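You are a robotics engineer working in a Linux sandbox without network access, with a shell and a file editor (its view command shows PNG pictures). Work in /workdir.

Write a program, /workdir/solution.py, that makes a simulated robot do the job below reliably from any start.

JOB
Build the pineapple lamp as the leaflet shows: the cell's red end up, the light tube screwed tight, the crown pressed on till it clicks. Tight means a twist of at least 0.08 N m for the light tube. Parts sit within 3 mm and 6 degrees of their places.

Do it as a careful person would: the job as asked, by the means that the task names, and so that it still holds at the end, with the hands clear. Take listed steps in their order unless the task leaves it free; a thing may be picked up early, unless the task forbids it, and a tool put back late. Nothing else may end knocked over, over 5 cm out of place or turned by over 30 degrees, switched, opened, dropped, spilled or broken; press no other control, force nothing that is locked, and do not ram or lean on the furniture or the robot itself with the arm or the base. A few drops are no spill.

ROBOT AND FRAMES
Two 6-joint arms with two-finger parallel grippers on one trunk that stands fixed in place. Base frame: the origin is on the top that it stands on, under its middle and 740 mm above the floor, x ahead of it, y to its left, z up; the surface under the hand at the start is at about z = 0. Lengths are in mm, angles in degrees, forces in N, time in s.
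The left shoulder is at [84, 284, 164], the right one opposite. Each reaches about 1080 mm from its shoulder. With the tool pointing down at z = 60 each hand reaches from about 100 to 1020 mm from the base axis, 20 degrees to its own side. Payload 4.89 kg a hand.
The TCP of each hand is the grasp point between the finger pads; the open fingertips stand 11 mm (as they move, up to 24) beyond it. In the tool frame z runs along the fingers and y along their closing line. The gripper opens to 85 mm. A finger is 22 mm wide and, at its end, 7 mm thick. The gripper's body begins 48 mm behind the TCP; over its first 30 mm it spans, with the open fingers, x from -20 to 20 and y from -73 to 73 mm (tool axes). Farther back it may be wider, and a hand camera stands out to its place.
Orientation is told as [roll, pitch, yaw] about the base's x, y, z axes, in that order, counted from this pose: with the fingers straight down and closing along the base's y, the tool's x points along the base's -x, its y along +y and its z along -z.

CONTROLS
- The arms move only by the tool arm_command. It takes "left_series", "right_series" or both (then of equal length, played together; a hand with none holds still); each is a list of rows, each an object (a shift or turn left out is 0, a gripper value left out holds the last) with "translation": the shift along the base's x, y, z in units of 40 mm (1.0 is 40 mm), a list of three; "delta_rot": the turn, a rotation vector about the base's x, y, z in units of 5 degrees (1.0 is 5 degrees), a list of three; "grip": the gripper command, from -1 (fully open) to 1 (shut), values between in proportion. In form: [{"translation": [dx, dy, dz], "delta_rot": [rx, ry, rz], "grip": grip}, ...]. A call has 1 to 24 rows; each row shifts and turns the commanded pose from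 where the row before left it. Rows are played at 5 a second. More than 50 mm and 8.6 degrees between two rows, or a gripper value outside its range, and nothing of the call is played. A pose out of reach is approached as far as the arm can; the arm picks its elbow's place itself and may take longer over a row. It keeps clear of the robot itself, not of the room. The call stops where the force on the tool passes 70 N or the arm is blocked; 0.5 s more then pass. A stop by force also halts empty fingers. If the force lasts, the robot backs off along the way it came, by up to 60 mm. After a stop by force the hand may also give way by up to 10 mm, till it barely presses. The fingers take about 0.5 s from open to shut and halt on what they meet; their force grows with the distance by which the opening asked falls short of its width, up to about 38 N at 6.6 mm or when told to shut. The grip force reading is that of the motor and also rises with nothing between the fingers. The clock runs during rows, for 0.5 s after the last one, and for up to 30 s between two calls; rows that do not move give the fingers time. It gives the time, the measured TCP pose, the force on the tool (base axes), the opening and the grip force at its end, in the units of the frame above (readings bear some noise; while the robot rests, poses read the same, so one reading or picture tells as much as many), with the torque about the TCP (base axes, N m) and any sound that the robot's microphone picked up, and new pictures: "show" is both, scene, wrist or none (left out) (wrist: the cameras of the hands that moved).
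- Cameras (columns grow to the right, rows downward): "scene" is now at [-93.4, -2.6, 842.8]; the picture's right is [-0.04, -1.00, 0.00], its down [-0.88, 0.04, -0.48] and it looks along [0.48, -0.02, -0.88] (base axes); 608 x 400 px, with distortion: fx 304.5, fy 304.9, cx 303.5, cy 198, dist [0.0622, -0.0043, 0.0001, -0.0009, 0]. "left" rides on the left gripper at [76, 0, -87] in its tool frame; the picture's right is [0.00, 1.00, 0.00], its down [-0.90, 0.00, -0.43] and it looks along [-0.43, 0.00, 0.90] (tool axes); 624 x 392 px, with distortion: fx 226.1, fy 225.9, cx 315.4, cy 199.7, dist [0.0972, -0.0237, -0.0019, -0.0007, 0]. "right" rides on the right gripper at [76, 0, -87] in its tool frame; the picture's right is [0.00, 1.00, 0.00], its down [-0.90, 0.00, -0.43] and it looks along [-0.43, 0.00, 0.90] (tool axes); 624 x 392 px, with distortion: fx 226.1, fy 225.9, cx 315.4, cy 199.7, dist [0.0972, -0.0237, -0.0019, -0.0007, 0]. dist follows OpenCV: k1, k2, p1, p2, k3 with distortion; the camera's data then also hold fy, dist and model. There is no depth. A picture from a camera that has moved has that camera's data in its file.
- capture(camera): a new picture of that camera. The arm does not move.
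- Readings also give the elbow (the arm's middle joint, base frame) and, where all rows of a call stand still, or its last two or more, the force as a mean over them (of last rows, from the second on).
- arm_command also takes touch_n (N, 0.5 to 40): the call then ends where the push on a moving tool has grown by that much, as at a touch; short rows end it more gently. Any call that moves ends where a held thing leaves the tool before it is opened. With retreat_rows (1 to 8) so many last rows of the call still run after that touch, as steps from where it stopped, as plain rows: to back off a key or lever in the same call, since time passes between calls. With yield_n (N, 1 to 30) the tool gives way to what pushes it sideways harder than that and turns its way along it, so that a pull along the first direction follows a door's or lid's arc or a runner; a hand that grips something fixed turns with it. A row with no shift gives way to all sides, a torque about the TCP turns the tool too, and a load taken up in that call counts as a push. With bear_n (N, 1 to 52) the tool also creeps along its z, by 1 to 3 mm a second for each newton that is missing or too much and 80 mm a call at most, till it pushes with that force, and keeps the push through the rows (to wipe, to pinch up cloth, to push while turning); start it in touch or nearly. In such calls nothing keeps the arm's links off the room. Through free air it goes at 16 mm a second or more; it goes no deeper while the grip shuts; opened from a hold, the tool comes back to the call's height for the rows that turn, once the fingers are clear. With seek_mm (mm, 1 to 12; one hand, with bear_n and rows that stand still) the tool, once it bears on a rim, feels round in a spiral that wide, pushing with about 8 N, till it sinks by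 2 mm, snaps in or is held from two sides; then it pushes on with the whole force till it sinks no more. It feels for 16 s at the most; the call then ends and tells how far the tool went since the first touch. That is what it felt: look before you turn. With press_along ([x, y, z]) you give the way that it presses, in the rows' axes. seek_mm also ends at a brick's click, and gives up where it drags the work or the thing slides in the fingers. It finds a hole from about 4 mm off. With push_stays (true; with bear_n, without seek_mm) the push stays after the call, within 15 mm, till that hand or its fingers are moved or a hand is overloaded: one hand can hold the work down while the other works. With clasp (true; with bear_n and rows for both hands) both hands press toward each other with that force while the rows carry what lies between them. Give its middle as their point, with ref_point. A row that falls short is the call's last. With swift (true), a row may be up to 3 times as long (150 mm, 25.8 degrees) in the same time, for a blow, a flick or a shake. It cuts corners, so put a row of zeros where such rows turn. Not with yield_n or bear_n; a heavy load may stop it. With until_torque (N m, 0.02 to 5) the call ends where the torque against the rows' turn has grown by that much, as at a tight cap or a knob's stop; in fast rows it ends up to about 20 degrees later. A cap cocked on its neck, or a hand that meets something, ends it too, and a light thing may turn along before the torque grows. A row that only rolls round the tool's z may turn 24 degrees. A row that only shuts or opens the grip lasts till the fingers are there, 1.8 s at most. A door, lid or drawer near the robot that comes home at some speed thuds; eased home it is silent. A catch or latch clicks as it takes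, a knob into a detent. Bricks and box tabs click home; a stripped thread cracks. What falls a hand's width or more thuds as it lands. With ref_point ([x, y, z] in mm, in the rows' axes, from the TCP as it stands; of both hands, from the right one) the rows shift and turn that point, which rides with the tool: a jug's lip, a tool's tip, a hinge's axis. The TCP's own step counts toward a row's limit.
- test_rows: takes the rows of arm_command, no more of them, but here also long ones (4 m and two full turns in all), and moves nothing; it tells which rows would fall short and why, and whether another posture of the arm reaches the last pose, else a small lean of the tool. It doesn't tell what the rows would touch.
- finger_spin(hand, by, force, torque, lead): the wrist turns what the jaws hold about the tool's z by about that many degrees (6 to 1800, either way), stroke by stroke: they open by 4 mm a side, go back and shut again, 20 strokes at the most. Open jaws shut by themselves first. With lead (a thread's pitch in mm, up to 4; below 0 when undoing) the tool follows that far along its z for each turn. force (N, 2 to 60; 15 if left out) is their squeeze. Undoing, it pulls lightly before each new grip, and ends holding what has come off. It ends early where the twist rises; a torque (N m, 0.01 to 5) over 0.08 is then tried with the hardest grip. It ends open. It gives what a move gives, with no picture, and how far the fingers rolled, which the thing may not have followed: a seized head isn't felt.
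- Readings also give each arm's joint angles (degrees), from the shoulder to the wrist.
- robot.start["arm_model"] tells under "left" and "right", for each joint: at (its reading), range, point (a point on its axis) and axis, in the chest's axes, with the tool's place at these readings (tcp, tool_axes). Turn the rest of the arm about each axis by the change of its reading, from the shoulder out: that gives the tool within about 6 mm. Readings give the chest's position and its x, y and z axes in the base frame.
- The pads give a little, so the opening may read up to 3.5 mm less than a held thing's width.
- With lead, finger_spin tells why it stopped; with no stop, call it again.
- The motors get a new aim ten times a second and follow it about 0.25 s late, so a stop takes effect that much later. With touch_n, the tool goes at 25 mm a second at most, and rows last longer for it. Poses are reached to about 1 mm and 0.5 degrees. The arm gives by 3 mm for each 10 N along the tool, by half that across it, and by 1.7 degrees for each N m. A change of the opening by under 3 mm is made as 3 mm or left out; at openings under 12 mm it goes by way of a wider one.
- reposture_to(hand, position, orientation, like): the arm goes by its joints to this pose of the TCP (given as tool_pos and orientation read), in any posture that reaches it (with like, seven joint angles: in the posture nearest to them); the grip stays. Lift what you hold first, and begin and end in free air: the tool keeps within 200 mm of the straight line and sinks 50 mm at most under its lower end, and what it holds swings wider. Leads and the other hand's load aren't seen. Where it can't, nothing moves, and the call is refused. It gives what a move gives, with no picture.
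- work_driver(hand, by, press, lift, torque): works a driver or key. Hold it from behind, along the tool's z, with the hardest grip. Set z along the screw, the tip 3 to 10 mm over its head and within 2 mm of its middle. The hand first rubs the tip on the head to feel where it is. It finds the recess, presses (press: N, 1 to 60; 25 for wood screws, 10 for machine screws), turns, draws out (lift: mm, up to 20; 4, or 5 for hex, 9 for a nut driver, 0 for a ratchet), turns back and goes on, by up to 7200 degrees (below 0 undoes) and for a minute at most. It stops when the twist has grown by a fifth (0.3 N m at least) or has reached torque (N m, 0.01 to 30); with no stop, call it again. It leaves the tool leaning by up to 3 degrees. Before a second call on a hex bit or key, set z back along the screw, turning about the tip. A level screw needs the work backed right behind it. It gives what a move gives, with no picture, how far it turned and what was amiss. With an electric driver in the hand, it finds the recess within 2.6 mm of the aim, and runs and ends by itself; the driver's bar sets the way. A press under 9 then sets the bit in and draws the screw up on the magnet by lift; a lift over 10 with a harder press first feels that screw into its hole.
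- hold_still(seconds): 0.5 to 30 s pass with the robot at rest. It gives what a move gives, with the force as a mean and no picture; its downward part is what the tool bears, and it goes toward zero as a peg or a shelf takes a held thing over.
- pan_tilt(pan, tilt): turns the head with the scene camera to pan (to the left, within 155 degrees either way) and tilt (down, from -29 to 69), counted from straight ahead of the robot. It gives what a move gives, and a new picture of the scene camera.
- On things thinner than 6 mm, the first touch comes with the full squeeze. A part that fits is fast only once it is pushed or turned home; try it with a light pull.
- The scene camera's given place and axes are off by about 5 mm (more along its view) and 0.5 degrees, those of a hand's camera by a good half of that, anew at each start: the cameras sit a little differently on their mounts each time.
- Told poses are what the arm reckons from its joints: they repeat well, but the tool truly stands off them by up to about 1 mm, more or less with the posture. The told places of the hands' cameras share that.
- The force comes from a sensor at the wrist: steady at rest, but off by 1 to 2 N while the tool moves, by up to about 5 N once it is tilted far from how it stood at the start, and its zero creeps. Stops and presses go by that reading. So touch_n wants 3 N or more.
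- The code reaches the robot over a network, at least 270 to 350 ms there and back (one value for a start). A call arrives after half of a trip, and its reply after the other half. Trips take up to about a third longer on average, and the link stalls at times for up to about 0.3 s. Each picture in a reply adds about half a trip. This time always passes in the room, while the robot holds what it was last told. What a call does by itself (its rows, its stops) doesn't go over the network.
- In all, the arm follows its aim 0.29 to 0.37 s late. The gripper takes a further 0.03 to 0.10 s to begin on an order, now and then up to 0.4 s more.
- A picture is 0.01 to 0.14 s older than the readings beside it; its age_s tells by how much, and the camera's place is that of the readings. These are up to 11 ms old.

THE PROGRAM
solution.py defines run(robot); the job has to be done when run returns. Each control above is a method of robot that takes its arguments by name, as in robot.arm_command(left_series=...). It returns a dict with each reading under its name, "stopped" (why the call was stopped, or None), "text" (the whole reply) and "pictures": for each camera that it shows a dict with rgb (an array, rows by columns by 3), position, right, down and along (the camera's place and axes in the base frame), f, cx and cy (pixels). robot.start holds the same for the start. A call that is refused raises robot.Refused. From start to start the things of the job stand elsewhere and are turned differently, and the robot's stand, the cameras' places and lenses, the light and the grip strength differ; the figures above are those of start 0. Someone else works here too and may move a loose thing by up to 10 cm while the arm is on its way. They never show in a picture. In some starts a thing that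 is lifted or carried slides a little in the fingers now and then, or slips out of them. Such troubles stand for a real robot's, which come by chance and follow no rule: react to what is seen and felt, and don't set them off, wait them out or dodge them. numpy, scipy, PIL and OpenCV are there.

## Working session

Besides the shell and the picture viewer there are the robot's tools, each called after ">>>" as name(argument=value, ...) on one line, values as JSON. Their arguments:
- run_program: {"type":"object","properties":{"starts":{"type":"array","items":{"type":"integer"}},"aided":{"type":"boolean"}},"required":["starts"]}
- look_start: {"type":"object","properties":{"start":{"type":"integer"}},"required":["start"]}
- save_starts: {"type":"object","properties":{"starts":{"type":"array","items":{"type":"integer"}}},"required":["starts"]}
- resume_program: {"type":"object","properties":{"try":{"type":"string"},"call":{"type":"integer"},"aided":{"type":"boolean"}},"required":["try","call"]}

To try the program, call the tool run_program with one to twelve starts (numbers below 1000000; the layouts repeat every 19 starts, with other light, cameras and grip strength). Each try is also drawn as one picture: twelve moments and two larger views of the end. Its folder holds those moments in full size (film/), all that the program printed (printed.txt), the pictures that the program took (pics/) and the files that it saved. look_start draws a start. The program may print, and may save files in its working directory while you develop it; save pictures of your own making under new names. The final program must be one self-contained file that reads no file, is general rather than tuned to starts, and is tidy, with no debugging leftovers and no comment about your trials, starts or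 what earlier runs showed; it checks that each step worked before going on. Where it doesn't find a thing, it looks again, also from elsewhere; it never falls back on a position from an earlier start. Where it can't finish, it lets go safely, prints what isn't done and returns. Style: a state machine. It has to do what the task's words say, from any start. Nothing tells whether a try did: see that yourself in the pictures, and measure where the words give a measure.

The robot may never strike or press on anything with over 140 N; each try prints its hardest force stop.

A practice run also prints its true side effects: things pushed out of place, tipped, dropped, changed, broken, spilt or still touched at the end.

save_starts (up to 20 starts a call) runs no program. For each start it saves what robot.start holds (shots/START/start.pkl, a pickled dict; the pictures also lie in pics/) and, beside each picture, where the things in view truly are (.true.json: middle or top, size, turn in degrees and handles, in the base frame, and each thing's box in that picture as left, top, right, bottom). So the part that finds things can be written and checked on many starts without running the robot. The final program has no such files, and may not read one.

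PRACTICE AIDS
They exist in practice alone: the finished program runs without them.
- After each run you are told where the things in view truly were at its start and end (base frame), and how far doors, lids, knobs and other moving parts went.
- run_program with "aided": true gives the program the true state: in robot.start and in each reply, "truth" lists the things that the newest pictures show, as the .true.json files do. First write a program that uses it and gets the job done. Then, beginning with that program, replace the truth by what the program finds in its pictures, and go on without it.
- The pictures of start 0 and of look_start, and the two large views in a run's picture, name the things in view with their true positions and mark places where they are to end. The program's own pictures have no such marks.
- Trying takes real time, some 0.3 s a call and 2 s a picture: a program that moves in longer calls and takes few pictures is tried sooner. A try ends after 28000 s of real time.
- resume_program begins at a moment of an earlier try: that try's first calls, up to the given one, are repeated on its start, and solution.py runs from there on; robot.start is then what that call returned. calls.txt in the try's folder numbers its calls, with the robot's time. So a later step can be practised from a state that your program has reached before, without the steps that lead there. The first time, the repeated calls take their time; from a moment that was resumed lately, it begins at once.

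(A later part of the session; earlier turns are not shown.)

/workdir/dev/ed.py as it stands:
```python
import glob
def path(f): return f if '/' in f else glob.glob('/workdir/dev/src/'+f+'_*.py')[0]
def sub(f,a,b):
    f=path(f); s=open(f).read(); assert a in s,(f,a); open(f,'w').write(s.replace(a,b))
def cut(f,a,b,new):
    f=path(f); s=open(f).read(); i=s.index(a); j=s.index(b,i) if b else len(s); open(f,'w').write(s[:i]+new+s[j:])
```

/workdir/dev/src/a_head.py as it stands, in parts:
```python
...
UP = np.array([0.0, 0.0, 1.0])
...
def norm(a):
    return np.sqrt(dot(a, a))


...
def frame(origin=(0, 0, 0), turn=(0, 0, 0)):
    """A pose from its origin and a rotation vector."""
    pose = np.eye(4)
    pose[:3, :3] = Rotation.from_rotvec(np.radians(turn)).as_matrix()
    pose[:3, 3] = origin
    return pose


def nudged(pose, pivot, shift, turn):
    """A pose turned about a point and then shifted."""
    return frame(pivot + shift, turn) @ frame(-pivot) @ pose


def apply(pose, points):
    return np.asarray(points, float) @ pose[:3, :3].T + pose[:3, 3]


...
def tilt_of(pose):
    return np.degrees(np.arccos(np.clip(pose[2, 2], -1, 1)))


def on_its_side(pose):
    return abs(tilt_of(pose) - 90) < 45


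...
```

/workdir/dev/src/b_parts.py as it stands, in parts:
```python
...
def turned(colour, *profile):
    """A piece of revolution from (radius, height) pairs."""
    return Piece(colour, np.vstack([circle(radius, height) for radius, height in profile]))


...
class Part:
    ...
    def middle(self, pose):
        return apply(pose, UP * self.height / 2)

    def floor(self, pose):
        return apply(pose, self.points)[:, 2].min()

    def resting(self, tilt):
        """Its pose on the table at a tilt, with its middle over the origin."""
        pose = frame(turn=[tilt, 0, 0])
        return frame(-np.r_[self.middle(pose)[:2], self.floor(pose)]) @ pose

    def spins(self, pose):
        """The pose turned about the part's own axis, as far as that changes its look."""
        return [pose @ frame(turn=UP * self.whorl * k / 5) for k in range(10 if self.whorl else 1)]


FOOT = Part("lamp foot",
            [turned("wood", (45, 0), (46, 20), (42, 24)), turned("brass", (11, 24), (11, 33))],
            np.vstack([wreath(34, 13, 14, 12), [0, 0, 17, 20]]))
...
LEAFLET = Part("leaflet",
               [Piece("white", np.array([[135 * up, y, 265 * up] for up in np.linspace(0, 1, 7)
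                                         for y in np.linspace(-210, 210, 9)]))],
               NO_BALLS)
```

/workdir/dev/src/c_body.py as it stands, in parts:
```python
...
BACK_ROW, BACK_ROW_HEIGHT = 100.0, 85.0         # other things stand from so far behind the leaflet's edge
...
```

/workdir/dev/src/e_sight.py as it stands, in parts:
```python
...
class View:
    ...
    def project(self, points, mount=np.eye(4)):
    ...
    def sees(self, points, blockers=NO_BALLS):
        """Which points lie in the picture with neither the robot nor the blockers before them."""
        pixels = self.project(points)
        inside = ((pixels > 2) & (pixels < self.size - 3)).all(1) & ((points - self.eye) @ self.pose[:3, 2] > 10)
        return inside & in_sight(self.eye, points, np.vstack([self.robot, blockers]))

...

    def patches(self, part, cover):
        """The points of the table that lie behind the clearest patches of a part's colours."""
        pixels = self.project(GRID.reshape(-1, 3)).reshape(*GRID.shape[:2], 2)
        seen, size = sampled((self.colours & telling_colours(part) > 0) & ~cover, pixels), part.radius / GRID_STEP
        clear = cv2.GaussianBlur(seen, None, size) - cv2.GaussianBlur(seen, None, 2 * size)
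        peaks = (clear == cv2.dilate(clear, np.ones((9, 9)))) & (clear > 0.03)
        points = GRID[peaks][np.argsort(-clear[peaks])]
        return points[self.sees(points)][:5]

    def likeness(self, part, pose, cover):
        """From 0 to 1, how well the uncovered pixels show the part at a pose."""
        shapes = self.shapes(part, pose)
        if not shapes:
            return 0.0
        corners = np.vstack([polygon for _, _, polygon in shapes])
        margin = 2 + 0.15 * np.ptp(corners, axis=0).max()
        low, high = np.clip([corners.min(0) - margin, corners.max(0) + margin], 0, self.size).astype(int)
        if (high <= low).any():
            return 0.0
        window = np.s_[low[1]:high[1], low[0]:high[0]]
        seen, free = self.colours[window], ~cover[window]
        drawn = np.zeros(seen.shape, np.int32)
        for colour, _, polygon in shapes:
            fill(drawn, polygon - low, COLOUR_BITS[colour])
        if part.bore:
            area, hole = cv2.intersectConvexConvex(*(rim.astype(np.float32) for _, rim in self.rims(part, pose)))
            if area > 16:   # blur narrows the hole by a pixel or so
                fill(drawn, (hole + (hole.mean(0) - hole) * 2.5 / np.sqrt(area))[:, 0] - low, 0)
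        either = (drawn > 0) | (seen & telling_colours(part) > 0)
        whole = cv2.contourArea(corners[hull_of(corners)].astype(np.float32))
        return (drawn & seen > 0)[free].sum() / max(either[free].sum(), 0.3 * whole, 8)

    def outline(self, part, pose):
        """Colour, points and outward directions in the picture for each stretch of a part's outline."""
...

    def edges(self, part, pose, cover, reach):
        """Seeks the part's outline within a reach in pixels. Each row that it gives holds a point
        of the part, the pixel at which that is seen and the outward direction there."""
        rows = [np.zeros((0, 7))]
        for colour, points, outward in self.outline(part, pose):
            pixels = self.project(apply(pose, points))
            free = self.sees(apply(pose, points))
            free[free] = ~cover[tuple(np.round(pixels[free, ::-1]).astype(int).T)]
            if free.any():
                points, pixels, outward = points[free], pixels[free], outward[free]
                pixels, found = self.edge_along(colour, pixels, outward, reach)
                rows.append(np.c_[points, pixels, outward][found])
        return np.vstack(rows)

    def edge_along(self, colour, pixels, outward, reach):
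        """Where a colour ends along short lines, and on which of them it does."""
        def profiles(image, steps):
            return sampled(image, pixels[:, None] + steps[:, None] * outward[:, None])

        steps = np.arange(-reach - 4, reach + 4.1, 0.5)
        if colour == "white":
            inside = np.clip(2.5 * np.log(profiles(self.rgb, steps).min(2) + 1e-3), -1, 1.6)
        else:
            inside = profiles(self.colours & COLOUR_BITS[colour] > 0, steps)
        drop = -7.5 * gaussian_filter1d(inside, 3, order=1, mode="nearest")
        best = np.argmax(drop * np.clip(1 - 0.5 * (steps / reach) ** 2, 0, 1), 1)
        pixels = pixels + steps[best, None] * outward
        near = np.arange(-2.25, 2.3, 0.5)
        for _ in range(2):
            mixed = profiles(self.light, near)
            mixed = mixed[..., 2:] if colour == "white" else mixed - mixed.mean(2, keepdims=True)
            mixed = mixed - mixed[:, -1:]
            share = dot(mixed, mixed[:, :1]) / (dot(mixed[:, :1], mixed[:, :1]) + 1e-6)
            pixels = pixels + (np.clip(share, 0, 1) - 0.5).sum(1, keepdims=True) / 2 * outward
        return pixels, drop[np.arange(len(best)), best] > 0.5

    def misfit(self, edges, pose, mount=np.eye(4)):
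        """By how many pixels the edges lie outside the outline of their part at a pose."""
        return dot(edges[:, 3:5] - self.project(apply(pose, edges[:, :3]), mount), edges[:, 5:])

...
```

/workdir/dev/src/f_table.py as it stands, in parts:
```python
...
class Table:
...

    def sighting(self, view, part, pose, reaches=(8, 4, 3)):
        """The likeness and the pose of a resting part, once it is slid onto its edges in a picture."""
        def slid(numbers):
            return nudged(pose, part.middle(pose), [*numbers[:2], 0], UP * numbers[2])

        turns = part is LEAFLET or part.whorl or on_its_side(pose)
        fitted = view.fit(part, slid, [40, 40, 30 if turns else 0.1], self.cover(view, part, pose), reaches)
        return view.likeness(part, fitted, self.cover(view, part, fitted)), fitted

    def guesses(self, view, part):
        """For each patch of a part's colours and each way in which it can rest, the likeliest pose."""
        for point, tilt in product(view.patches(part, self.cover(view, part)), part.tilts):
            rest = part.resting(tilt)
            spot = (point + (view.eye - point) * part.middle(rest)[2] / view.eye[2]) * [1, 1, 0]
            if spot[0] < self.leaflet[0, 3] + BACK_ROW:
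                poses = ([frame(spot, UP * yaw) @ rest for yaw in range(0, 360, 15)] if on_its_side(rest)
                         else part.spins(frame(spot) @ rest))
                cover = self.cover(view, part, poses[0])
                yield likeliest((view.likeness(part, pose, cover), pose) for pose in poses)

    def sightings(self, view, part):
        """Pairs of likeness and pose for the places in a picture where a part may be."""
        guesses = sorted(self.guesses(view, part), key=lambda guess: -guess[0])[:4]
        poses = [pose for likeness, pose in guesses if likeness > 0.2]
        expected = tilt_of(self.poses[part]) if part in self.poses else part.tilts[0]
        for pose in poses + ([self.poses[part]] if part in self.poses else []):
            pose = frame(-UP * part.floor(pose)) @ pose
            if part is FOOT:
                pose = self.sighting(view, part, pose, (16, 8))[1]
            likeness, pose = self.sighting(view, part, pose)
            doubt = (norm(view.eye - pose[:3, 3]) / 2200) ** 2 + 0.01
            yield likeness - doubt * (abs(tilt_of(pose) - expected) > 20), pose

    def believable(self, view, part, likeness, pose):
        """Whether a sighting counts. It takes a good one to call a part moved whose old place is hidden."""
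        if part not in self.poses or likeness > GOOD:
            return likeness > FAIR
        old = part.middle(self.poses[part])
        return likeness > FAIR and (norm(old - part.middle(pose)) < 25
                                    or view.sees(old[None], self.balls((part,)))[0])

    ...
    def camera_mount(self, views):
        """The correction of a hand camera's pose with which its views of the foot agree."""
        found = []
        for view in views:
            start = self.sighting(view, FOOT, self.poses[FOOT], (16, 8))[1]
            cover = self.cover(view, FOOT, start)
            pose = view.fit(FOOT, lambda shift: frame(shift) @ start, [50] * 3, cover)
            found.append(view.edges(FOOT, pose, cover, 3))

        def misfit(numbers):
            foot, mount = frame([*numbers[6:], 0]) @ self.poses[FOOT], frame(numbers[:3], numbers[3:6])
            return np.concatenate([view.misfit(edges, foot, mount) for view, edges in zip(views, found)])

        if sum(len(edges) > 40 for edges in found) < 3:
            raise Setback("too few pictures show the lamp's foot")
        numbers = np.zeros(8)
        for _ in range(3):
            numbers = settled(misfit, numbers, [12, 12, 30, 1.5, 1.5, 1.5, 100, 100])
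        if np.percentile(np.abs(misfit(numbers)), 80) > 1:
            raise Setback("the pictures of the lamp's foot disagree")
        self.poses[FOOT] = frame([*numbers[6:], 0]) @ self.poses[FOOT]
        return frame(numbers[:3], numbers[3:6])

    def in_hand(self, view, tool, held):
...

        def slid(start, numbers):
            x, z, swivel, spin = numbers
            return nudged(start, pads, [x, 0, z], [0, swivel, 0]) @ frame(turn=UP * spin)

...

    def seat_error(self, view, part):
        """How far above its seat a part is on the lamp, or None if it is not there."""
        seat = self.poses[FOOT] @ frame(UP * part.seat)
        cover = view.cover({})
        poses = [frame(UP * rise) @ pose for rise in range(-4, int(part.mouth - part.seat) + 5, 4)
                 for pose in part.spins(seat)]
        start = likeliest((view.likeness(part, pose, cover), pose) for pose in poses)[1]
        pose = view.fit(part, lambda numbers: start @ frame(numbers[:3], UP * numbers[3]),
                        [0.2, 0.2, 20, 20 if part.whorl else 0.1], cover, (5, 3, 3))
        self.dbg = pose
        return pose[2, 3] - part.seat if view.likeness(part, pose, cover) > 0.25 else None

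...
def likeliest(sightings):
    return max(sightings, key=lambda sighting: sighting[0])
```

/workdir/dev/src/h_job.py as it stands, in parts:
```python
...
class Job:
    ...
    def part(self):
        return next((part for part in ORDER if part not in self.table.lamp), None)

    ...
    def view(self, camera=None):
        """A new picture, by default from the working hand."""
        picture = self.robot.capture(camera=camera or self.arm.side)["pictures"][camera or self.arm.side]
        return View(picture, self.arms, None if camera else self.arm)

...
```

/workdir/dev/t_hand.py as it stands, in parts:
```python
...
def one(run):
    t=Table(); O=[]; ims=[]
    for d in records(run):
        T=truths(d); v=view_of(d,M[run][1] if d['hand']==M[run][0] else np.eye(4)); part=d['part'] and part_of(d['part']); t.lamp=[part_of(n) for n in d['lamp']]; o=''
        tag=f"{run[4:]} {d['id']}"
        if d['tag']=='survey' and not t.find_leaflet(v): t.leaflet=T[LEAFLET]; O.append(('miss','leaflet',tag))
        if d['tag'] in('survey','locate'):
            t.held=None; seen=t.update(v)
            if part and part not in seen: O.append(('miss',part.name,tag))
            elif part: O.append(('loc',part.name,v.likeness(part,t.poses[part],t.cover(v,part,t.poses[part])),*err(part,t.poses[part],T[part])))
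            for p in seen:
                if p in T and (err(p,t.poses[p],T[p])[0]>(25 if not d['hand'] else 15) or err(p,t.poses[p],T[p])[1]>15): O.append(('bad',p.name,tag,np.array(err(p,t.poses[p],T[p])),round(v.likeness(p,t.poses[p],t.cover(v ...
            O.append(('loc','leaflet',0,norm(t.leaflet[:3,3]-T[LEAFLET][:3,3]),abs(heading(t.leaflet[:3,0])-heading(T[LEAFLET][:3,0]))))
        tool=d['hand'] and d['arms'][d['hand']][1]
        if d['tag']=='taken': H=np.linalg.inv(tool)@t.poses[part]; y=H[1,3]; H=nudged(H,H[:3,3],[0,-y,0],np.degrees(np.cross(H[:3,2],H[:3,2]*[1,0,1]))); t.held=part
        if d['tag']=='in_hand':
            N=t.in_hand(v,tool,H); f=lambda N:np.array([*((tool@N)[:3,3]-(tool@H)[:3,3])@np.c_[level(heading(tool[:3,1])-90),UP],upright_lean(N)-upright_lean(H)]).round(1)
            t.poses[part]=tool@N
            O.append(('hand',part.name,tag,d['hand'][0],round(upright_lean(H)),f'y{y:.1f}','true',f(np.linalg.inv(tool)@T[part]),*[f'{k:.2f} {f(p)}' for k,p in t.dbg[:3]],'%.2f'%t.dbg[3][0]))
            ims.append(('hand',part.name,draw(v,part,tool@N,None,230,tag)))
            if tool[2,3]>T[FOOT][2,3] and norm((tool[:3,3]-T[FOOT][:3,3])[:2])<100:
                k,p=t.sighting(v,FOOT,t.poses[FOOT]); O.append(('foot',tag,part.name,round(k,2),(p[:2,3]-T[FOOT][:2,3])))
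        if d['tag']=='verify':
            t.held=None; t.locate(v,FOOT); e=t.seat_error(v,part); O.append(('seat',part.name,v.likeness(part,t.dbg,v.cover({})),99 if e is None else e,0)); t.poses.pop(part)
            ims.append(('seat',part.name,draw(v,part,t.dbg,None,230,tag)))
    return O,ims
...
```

View /workdir/v/hand.png

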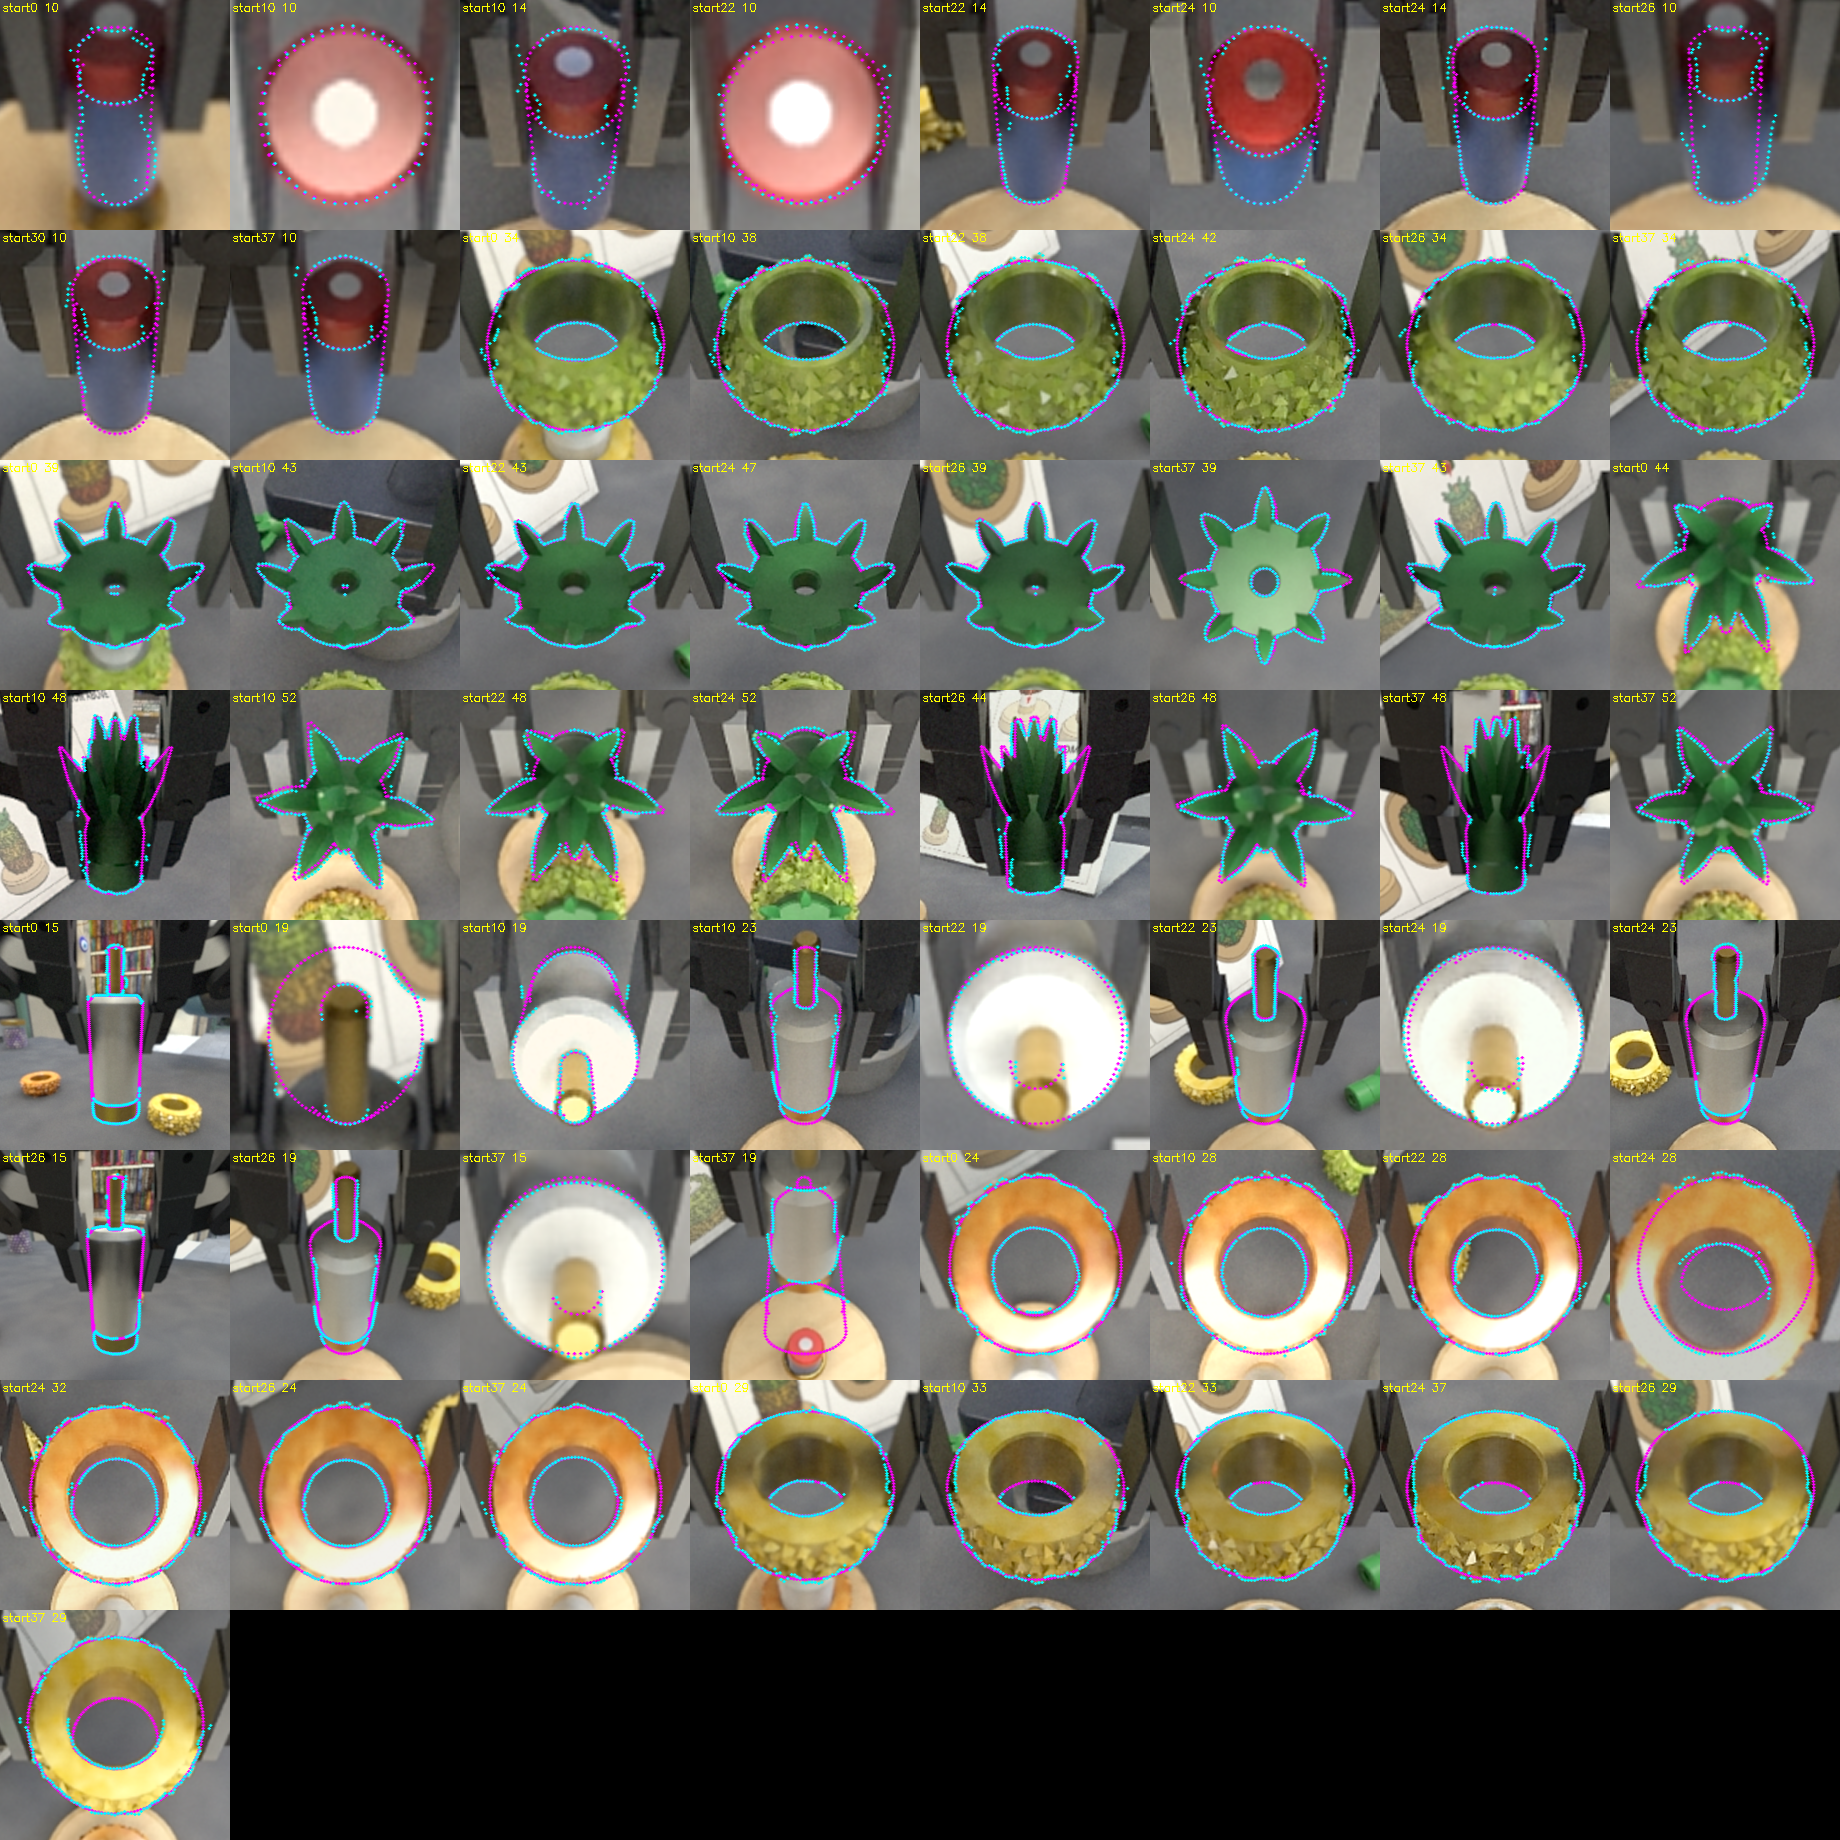

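```bash
cd /workdir/dev && export OMP_NUM_THREADS=1 && python - <<'E'
from ed import *
cut('e','    def edges(self','    def edge_along','''    def edges(self, part, pose, cover, reach):
        """Seeks the part's outline within a reach in pixels. Each row that it gives holds a point
        of the part, the pixel at which that is seen and the outward direction there."""
        rows = [np.zeros((0, 7))]
        for colour, points, outward in self.outline(part, pose):
            free = self.uncovered(apply(pose, points), cover)
            if free.any():
                points, outward = points[free], outward[free]
                pixels, found = self.edge_along(colour, self.project(apply(pose, points)), outward, reach)
                rows.append(np.c_[points, pixels, outward][found])
        return np.vstack(rows)

    def support(self, part, pose, cover):
        """From 0 to 1, how much of the part's uncovered outline lies on edges of the picture."""
        points = np.vstack([np.zeros((1, 3)), *(points for _, points, _ in self.outline(part, pose))])
        hits = np.exp(-0.4 * self.misfit(self.edges(part, pose, cover, 3), pose) ** 2).sum()
        return hits / max(self.uncovered(apply(pose, points), cover).sum(), 0.6 * len(points), 8)

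''')
sub('e','''    def patches(''','''    def uncovered(self, points, cover):
        free = self.sees(points)
        column, row = np.round(self.project(points[free])).astype(int).T
        free[free] = ~cover[row, column]
        return free

    def patches(''')
sub('e','def likeness(','def overlap(')
sub('e','how well the uncovered pixels show the part at a pose','how well the colours of the uncovered pixels match the part at a pose')
sub('e','''    def edge_along''','''    def likeness(self, part, pose, cover):
        return np.sqrt(self.overlap(part, pose, cover) * self.support(part, pose, cover))

    def edge_along''')
sub('b','''[turned("wood", (45, 0), (46, 20), (42, 24)), turned("brass", (11, 24), (11, 33))]''','''[turned("wood", (45, 0), (46, 20), (42, 24))]''')
cut('f','    def guesses','    def believable','''    def guesses(self, view, part):
        """For each patch of a part's colours and each way in which it can rest, the likeliest poses."""
        for point, tilt in product(view.patches(part, self.cover(view, part)), part.tilts):
            rest = part.resting(tilt)
            spot = (point + (view.eye - point) * part.middle(rest)[2] / view.eye[2]) * [1, 1, 0]
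            if spot[0] < self.leaflet[0, 3] + BACK_ROW:
                poses = ([frame(spot, UP * yaw) @ rest for yaw in range(0, 360, 15)] if on_its_side(rest)
                         else part.spins(frame(spot) @ rest))
                cover = self.cover(view, part, poses[0])
                overlap, pose = likeliest((view.overlap(part, pose, cover), pose) for pose in poses)
                yield overlap, pose
                if on_its_side(pose):
                    yield overlap, nudged(pose, spot, 0, UP * 180)

    def sightings(self, view, part):
        """Pairs of likeness and pose for the places in a picture where a part may be."""
        guesses = sorted(self.guesses(view, part), key=lambda guess: -guess[0])[:6]
        poses = [pose for overlap, pose in guesses if overlap > 0.2]
        expected = tilt_of(self.poses[part]) if part in self.poses else part.tilts[0]
        for pose in poses + ([self.poses[part]] if part in self.poses else []):
            distance = norm(view.eye - pose[:3, 3])
            pose = frame(-UP * part.floor(pose)) @ pose
            pose = self.slid(view, part, pose, np.maximum(3, np.array([4000, 2500]) // distance))
            likeness, pose = self.sighting(view, part, pose, (4, 3))
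            doubt = 0.02 + (distance / 2200) ** 2    # from afar, tilts look much alike
            yield likeness - doubt * (abs(tilt_of(pose) - expected) > 20), pose

''')
cut('f','    def sighting(','    def guesses','''    def slid(self, view, part, pose, reaches):
        """The pose of a resting part, slid over the table onto its edges in a picture."""
        turns = part is LEAFLET or part.whorl or on_its_side(pose)
        return view.fit(part, lambda numbers: nudged(pose, part.middle(pose), [*numbers[:2], 0], UP * numbers[2]),
                        [40, 40, 30 if turns else 0.1], self.cover(view, part, pose), reaches)

    def sighting(self, view, part, pose, reaches=(8, 4, 3)):
        pose = self.slid(view, part, pose, reaches)
        return view.likeness(part, pose, self.cover(view, part, pose)), pose

''')
sub('f','likeliest((view.likeness(','likeliest((view.overlap(')
sub('f','self.sighting(view, FOOT, self.poses[FOOT], (16, 8))[1]','self.slid(view, FOOT, self.poses[FOOT], (16, 8))')
cut('f','        def slid(start','    def seat_error','''        def moved(start, numbers):
            x, z, swivel, spin = numbers
            return nudged(start, pads, [x, 0, z], [0, swivel, 0]) @ frame(turn=UP * spin)

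        def fitted(start, freedom, reaches):
            pose = view.fit(part, lambda numbers: tool @ moved(start, numbers),
                            [freedom, freedom, 2 * freedom, 20 if part.whorl else 0.1], cover, reaches)
            return view.support(part, pose, cover), np.linalg.inv(tool) @ pose

        held = max(part.spins(held), key=lambda pose: view.overlap(part, tool @ pose, cover))
        near = fitted(held, 0.2, (5, 3, 3))
        slips = np.vstack([np.zeros(4), np.diag([9, 9, 20, 0])[:3], -np.diag([9, 9, 20, 0])[:3]])
        far = likeliest(fitted(moved(held, slip), 5, (14, 8, 4, 3, 3)) for slip in slips)
        self.dbg = near, far
        return far[1] if far[0] > 1.15 * near[0] else near[1]

''')
sub('./t_hand.py',",'%.2f'%t.dbg[3][0]",'')
sub('./t_hand.py',"O.append(('foot',tag,part.name,round(k,2),(p[:2,3]-T[FOOT][:2,3])))","O.append(('loc','foot under '+part.name,k,norm(p[:2,3]-T[FOOT][:2,3]),0))")
sub('./t_hand.py',"            O.append(('hand',","            O.append(('loc','held '+part.name,t.dbg[0][0],t.dbg[1][0]/t.dbg[0][0],abs(f(N)[0]-f(np.linalg.inv(tool)@T[part])[0])))\n            if t.dbg[1][0]>1.06*t.dbg[0][0]: O.append(('hand',")
sub('./t_hand.py',"; O.append(('miss','leaflet',tag))","")
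E
time python t_hand.py 2>&1 | sed 's/  */ /g' | tail -80
```

```text
bad cell start26 4 [21.73 90. ] 0.56 0.2
bad cell start26 6 [21.86 90. ] 0.75 0.2
bad orange ring start10 5 [20.7 90. ] 0.6 0.5
hand cell start0 10 l 0 y-0.7 true [-0.5 -0.2 -0.1] 0.32 [0.2 0. 0.2] 0.38 [ 6.3 -10.2 -0.3]
hand cell start10 10 l 35 y-0.6 true [-0.2 -0.3 -0.1] 0.42 [-0. -0. 0.] 0.47 [-10.5 -3.4 -14. ]
hand cell start10 14 l 0 y-1.3 true [-0.4 -0.1 -0.2] 0.41 [0.1 0.1 0.1] 0.50 [ 7. -0. 8.3]
hand cell start22 10 l 35 y1.1 true [-0.2 0.2 0.1] 0.37 [-0. -0. 0.] 0.44 [13.5 -0.4 17.4]
hand cell start22 14 l 0 y0.3 true [ 0.3 -0.7 0. ] 0.52 [0.3 0.1 0.2] 0.56 [0.9 0.4 1.3]
hand cell start24 14 l 0 y0.6 true [-0.9 -0.5 -0. ] 0.54 [0.1 0. 0.1] 0.58 [-0.4 1.7 1.3]
hand cell start26 10 l 0 y-1.0 true [-1.6 -0.5 -0.1] 0.43 [0.1 0. 0.1] 0.47 [-0.5 2.5 2. ]
hand cell start30 10 l 0 y-0.8 true [-0.1 -0.3 0. ] 0.35 [0.2 0.2 0. ] 0.45 [5.9 1.2 7.4]
hand leaf collar start10 43 l 0 y-0.5 true [0.1 0.5 0.1] 0.72 [0.5 0.2 0.3] 0.78 [ 1.5 -0.5 1.7]
hand leaf collar start24 47 l 0 y0.5 true [-1.1 0.3 -0. ] 0.74 [-0.4 -0.2 -0.2] 0.80 [-1.5 0.9 -0.5]
hand leaf crown start0 44 l 49 y0.2 true [-0. 0.5 -0.4] 0.60 [ 0.1 -0. -0.2] 0.65 [ 1. -1.4 1.3]
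hand leaf crown start10 48 l -29 y0.6 true [-0.9 0.9 0.2] 0.47 [0.1 0.3 0. ] 0.50 [0.2 1.1 1.8]
hand leaf crown start10 52 l 35 y0.8 true [-2.2 0.1 -0.1] 0.36 [-0.6 0. 2.1] 0.65 [0.1 1. 4.8]
hand leaf crown start24 52 l 49 y0.8 true [-0.1 1.2 -0.1] 0.52 [ 0.2 -0. -0.1] 0.57 [1.2 1.1 0.6]
hand leaf crown start26 44 r -39 y0.3 true [ 0.1 2. -0. ] 0.39 [0. 0. 0.] 0.43 [ 3. -0.5 4.9]
hand leaf crown start26 48 l 35 y0.7 true [-3.2 0.7 0. ] 0.47 [-0.7 0. 2.9] 0.69 [-0.4 -0.9 4.4]
hand leaf crown start37 48 l -39 y-0.6 true [ 0.2 -1. -0.1] 0.40 [-0. -0.1 0. ] 0.43 [ 1. -0. 4.9]
hand leaf crown start37 52 l 35 y-0.2 true [-1.3 0.2 0. ] 0.55 [-0.3 -0. 1.3] 0.66 [0.3 0.5 3.1]
hand light tube start0 15 l -45 y0.0 true [0.7 0.3 0.2] 0.41 [0.4 0.5 0.4] 0.45 [0.5 1. 1.4]
hand light tube start0 19 l 0 y0.8 true [-0.5 -0.5 -0. ] 0.32 [-0.1 -0.1 -0. ] 0.34 [-0.8 2.5 2. ]
hand light tube start10 19 l 55 y0.2 true [0.1 0.8 0. ] 0.54 [ 0.2 -0.1 0. ] 0.60 [-16.2 -0.4 -13.4]
hand light tube start22 19 l 55 y-0.5 true [0. 0. 0.1] 0.48 [-0.1 -0. -0.1] 0.57 [-15. -1.7 -11.9]
hand light tube start24 19 l 55 y0.4 true [0.5 1. 0.4] 0.50 [ 0.4 -0.1 0.2] 0.67 [-14. -0.7 -11.6]
hand light tube start24 23 l 0 y1.1 true [-0.2 -0. -0. ] 0.44 [0.1 0. 0.1] 0.49 [-0.8 4.2 2.5]
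hand light tube start26 19 l 0 y0.6 true [-1.3 -0. 0.1] 0.45 [-0. -0. -0.] 0.48 [-0.4 2.4 2. ]
hand light tube start37 19 l 0 y-0.5 true [-0.5 0.5 0. ] 0.47 [-0. -0. 0.] 0.50 [-0.9 3.6 2.3]
hand orange ring start0 24 l 35 y1.1 true [-0.6 -0.1 -0. ] 0.56 [-0.5 0. -0.4] 0.59 [-0.9 0.6 -0.7]
hand orange ring start10 28 l 35 y-0.5 true [-0.1 -0.7 0.3] 0.59 [-0.6 0. -0.6] 0.63 [-1.1 0.2 -1.6]
hand orange ring start24 28 r 35 y2.2 true [-2.3 0.4 0.1] 0.18 [ 0.2 -0. -0. ] 0.28 [ 5.1 -23. -15.2]
hand yellow ring start10 33 l 0 y-1.1 true [-0.3 0.4 -0.2] 0.58 [ 0. -0.1 -0. ] 0.63 [ 1.6 -1.6 1. ]
hand yellow ring start24 37 l 0 y0.5 true [-0.1 -0.4 0.1] 0.60 [ 0.4 0.2 -0.1] 0.67 [ 2. -1.1 0.4]
loc cell 20 [0.59 0.81 0.83 0.87] [0.16 0.55 1.27 2. ] [0. 0. 0.12 0.2 ]
loc foot under cell 7 [0.92 0.93 0.94 0.94] [0.27 0.59 1.2 1.78] [0. 0. 0. 0.]
loc foot under green ring 6 [0.91 0.94 0.94 0.94] [0.22 0.58 0.86 0.98] [0. 0. 0. 0.]
loc foot under leaf collar 6 [0.92 0.94 0.95 0.95] [0.07 0.36 0.99 1.22] [0. 0. 0. 0.]
loc foot under leaf crown 5 [0.68 0.71 0.78 0.79] [0.28 0.52 0.81 0.99] [0. 0. 0. 0.]
loc foot under light tube 6 [0.95 0.97 0.97 0.97] [0.13 0.56 1.19 1.44] [0. 0. 0. 0.]
loc foot under orange ring 6 [0.87 0.92 0.93 0.94] [0.34 0.46 0.85 1.07] [0. 0. 0. 0.]
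loc foot under yellow ring 6 [0.92 0.94 0.94 0.95] [0.2 0.5 0.99 1.08] [0. 0. 0. 0.]
loc green ring 12 [0.87 0.89 0.9 0.9 ] [0.29 0.65 1.43 1.52] [0. 0. 0. 0.]
loc held cell 10 [0.32 0.43 0.64 0.69] [1.02 1.1 1.21 1.28] [ 0. 1.45 8.03 13.7 ]
loc held green ring 6 [0.61 0.65 0.67 0.67] [1. 1.02 1.03 1.03] [0.1 0.75 1.1 1.3 ]
loc held leaf collar 7 [0.72 0.79 0.84 0.87] [1. 1.01 1.08 1.09] [0.1 0.4 0.86 1.1 ]
loc held leaf crown 9 [0.36 0.47 0.6 0.6 ] [1.02 1.1 1.54 1.83] [0.1 0.4 2.4 2.8]
loc held light tube 12 [0.32 0.46 0.53 0.58] [1.01 1.08 1.18 1.34] [ 0. 0.4 13.22 15. ]
loc held orange ring 7 [0.18 0.59 0.63 0.66] [0.99 1.04 1.26 1.55] [0.1 0.5 3.56 7.4 ]
loc held yellow ring 6 [0.58 0.6 0.69 0.7 ] [1.02 1.05 1.1 1.13] [0.2 0.55 0.95 1.2 ]
loc lamp foot 42 [0.78 0.92 0.94 0.96] [0.5 0.73 1.63 3.26] [0. 0. 0. 0.]
loc leaf collar 14 [0.84 0.86 0.88 0.88] [0.29 0.57 0.94 1.06] [0. 0. 0. 0.]
loc leaf crown 18 [0.77 0.82 0.86 0.87] [0.21 0.89 1.42 1.8 ] [0. 0.1 0.37 0.76]
loc leaflet 180 [0. 0. 0. 0.] [ 0. 7.76 13.4 21.98] [0. 0.3 0.76 2.36]
loc light tube 33 [0.7 0.85 0.91 0.91] [0.03 0.68 1.19 2.16] [0. 0.21 0.54 0.69]
loc orange ring 14 [0.67 0.85 0.9 0.91] [0.33 0.69 1.11 3.16] [0. 0. 0. 0.]
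loc yellow ring 12 [0.8 0.89 0.91 0.92] [0.03 0.5 1.17 1.26] [0. 0. 0. 0.]
seat cell 7 [0.38 0.44 0.47 0.47] [-1.29 -0.61 -0.22 0.14] [0. 0. 0. 0.]
seat green ring 6 [0.69 0.73 0.75 0.76] [-0.54 0.49 0.74 0.8 ] [0. 0. 0. 0.]
seat leaf collar 6 [0.81 0.83 0.84 0.84] [-0.35 -0.24 0.14 0.38] [0. 0. 0. 0.]
seat leaf crown 6 [0.45 0.5 0.52 0.52] [1.47 1.81 2.4 2.56] [0. 0. 0. 0.]
seat light tube 6 [0.51 0.62 0.63 0.64] [-0.38 -0.32 0.16 0.37] [0. 0. 0. 0.]
seat orange ring 6 [0.28 0.3 0.3 0.3 ] [-0.89 -0.59 -0.28 -0.23] [0. 0. 0. 0.]
seat yellow ring 6 [0.6 0.61 0.63 0.63] [-1.06 0. 0.43 0.48] [0. 0. 0. 0.]
real	2m40.659s
user	4m37.742s
sys	0m1.392s
```

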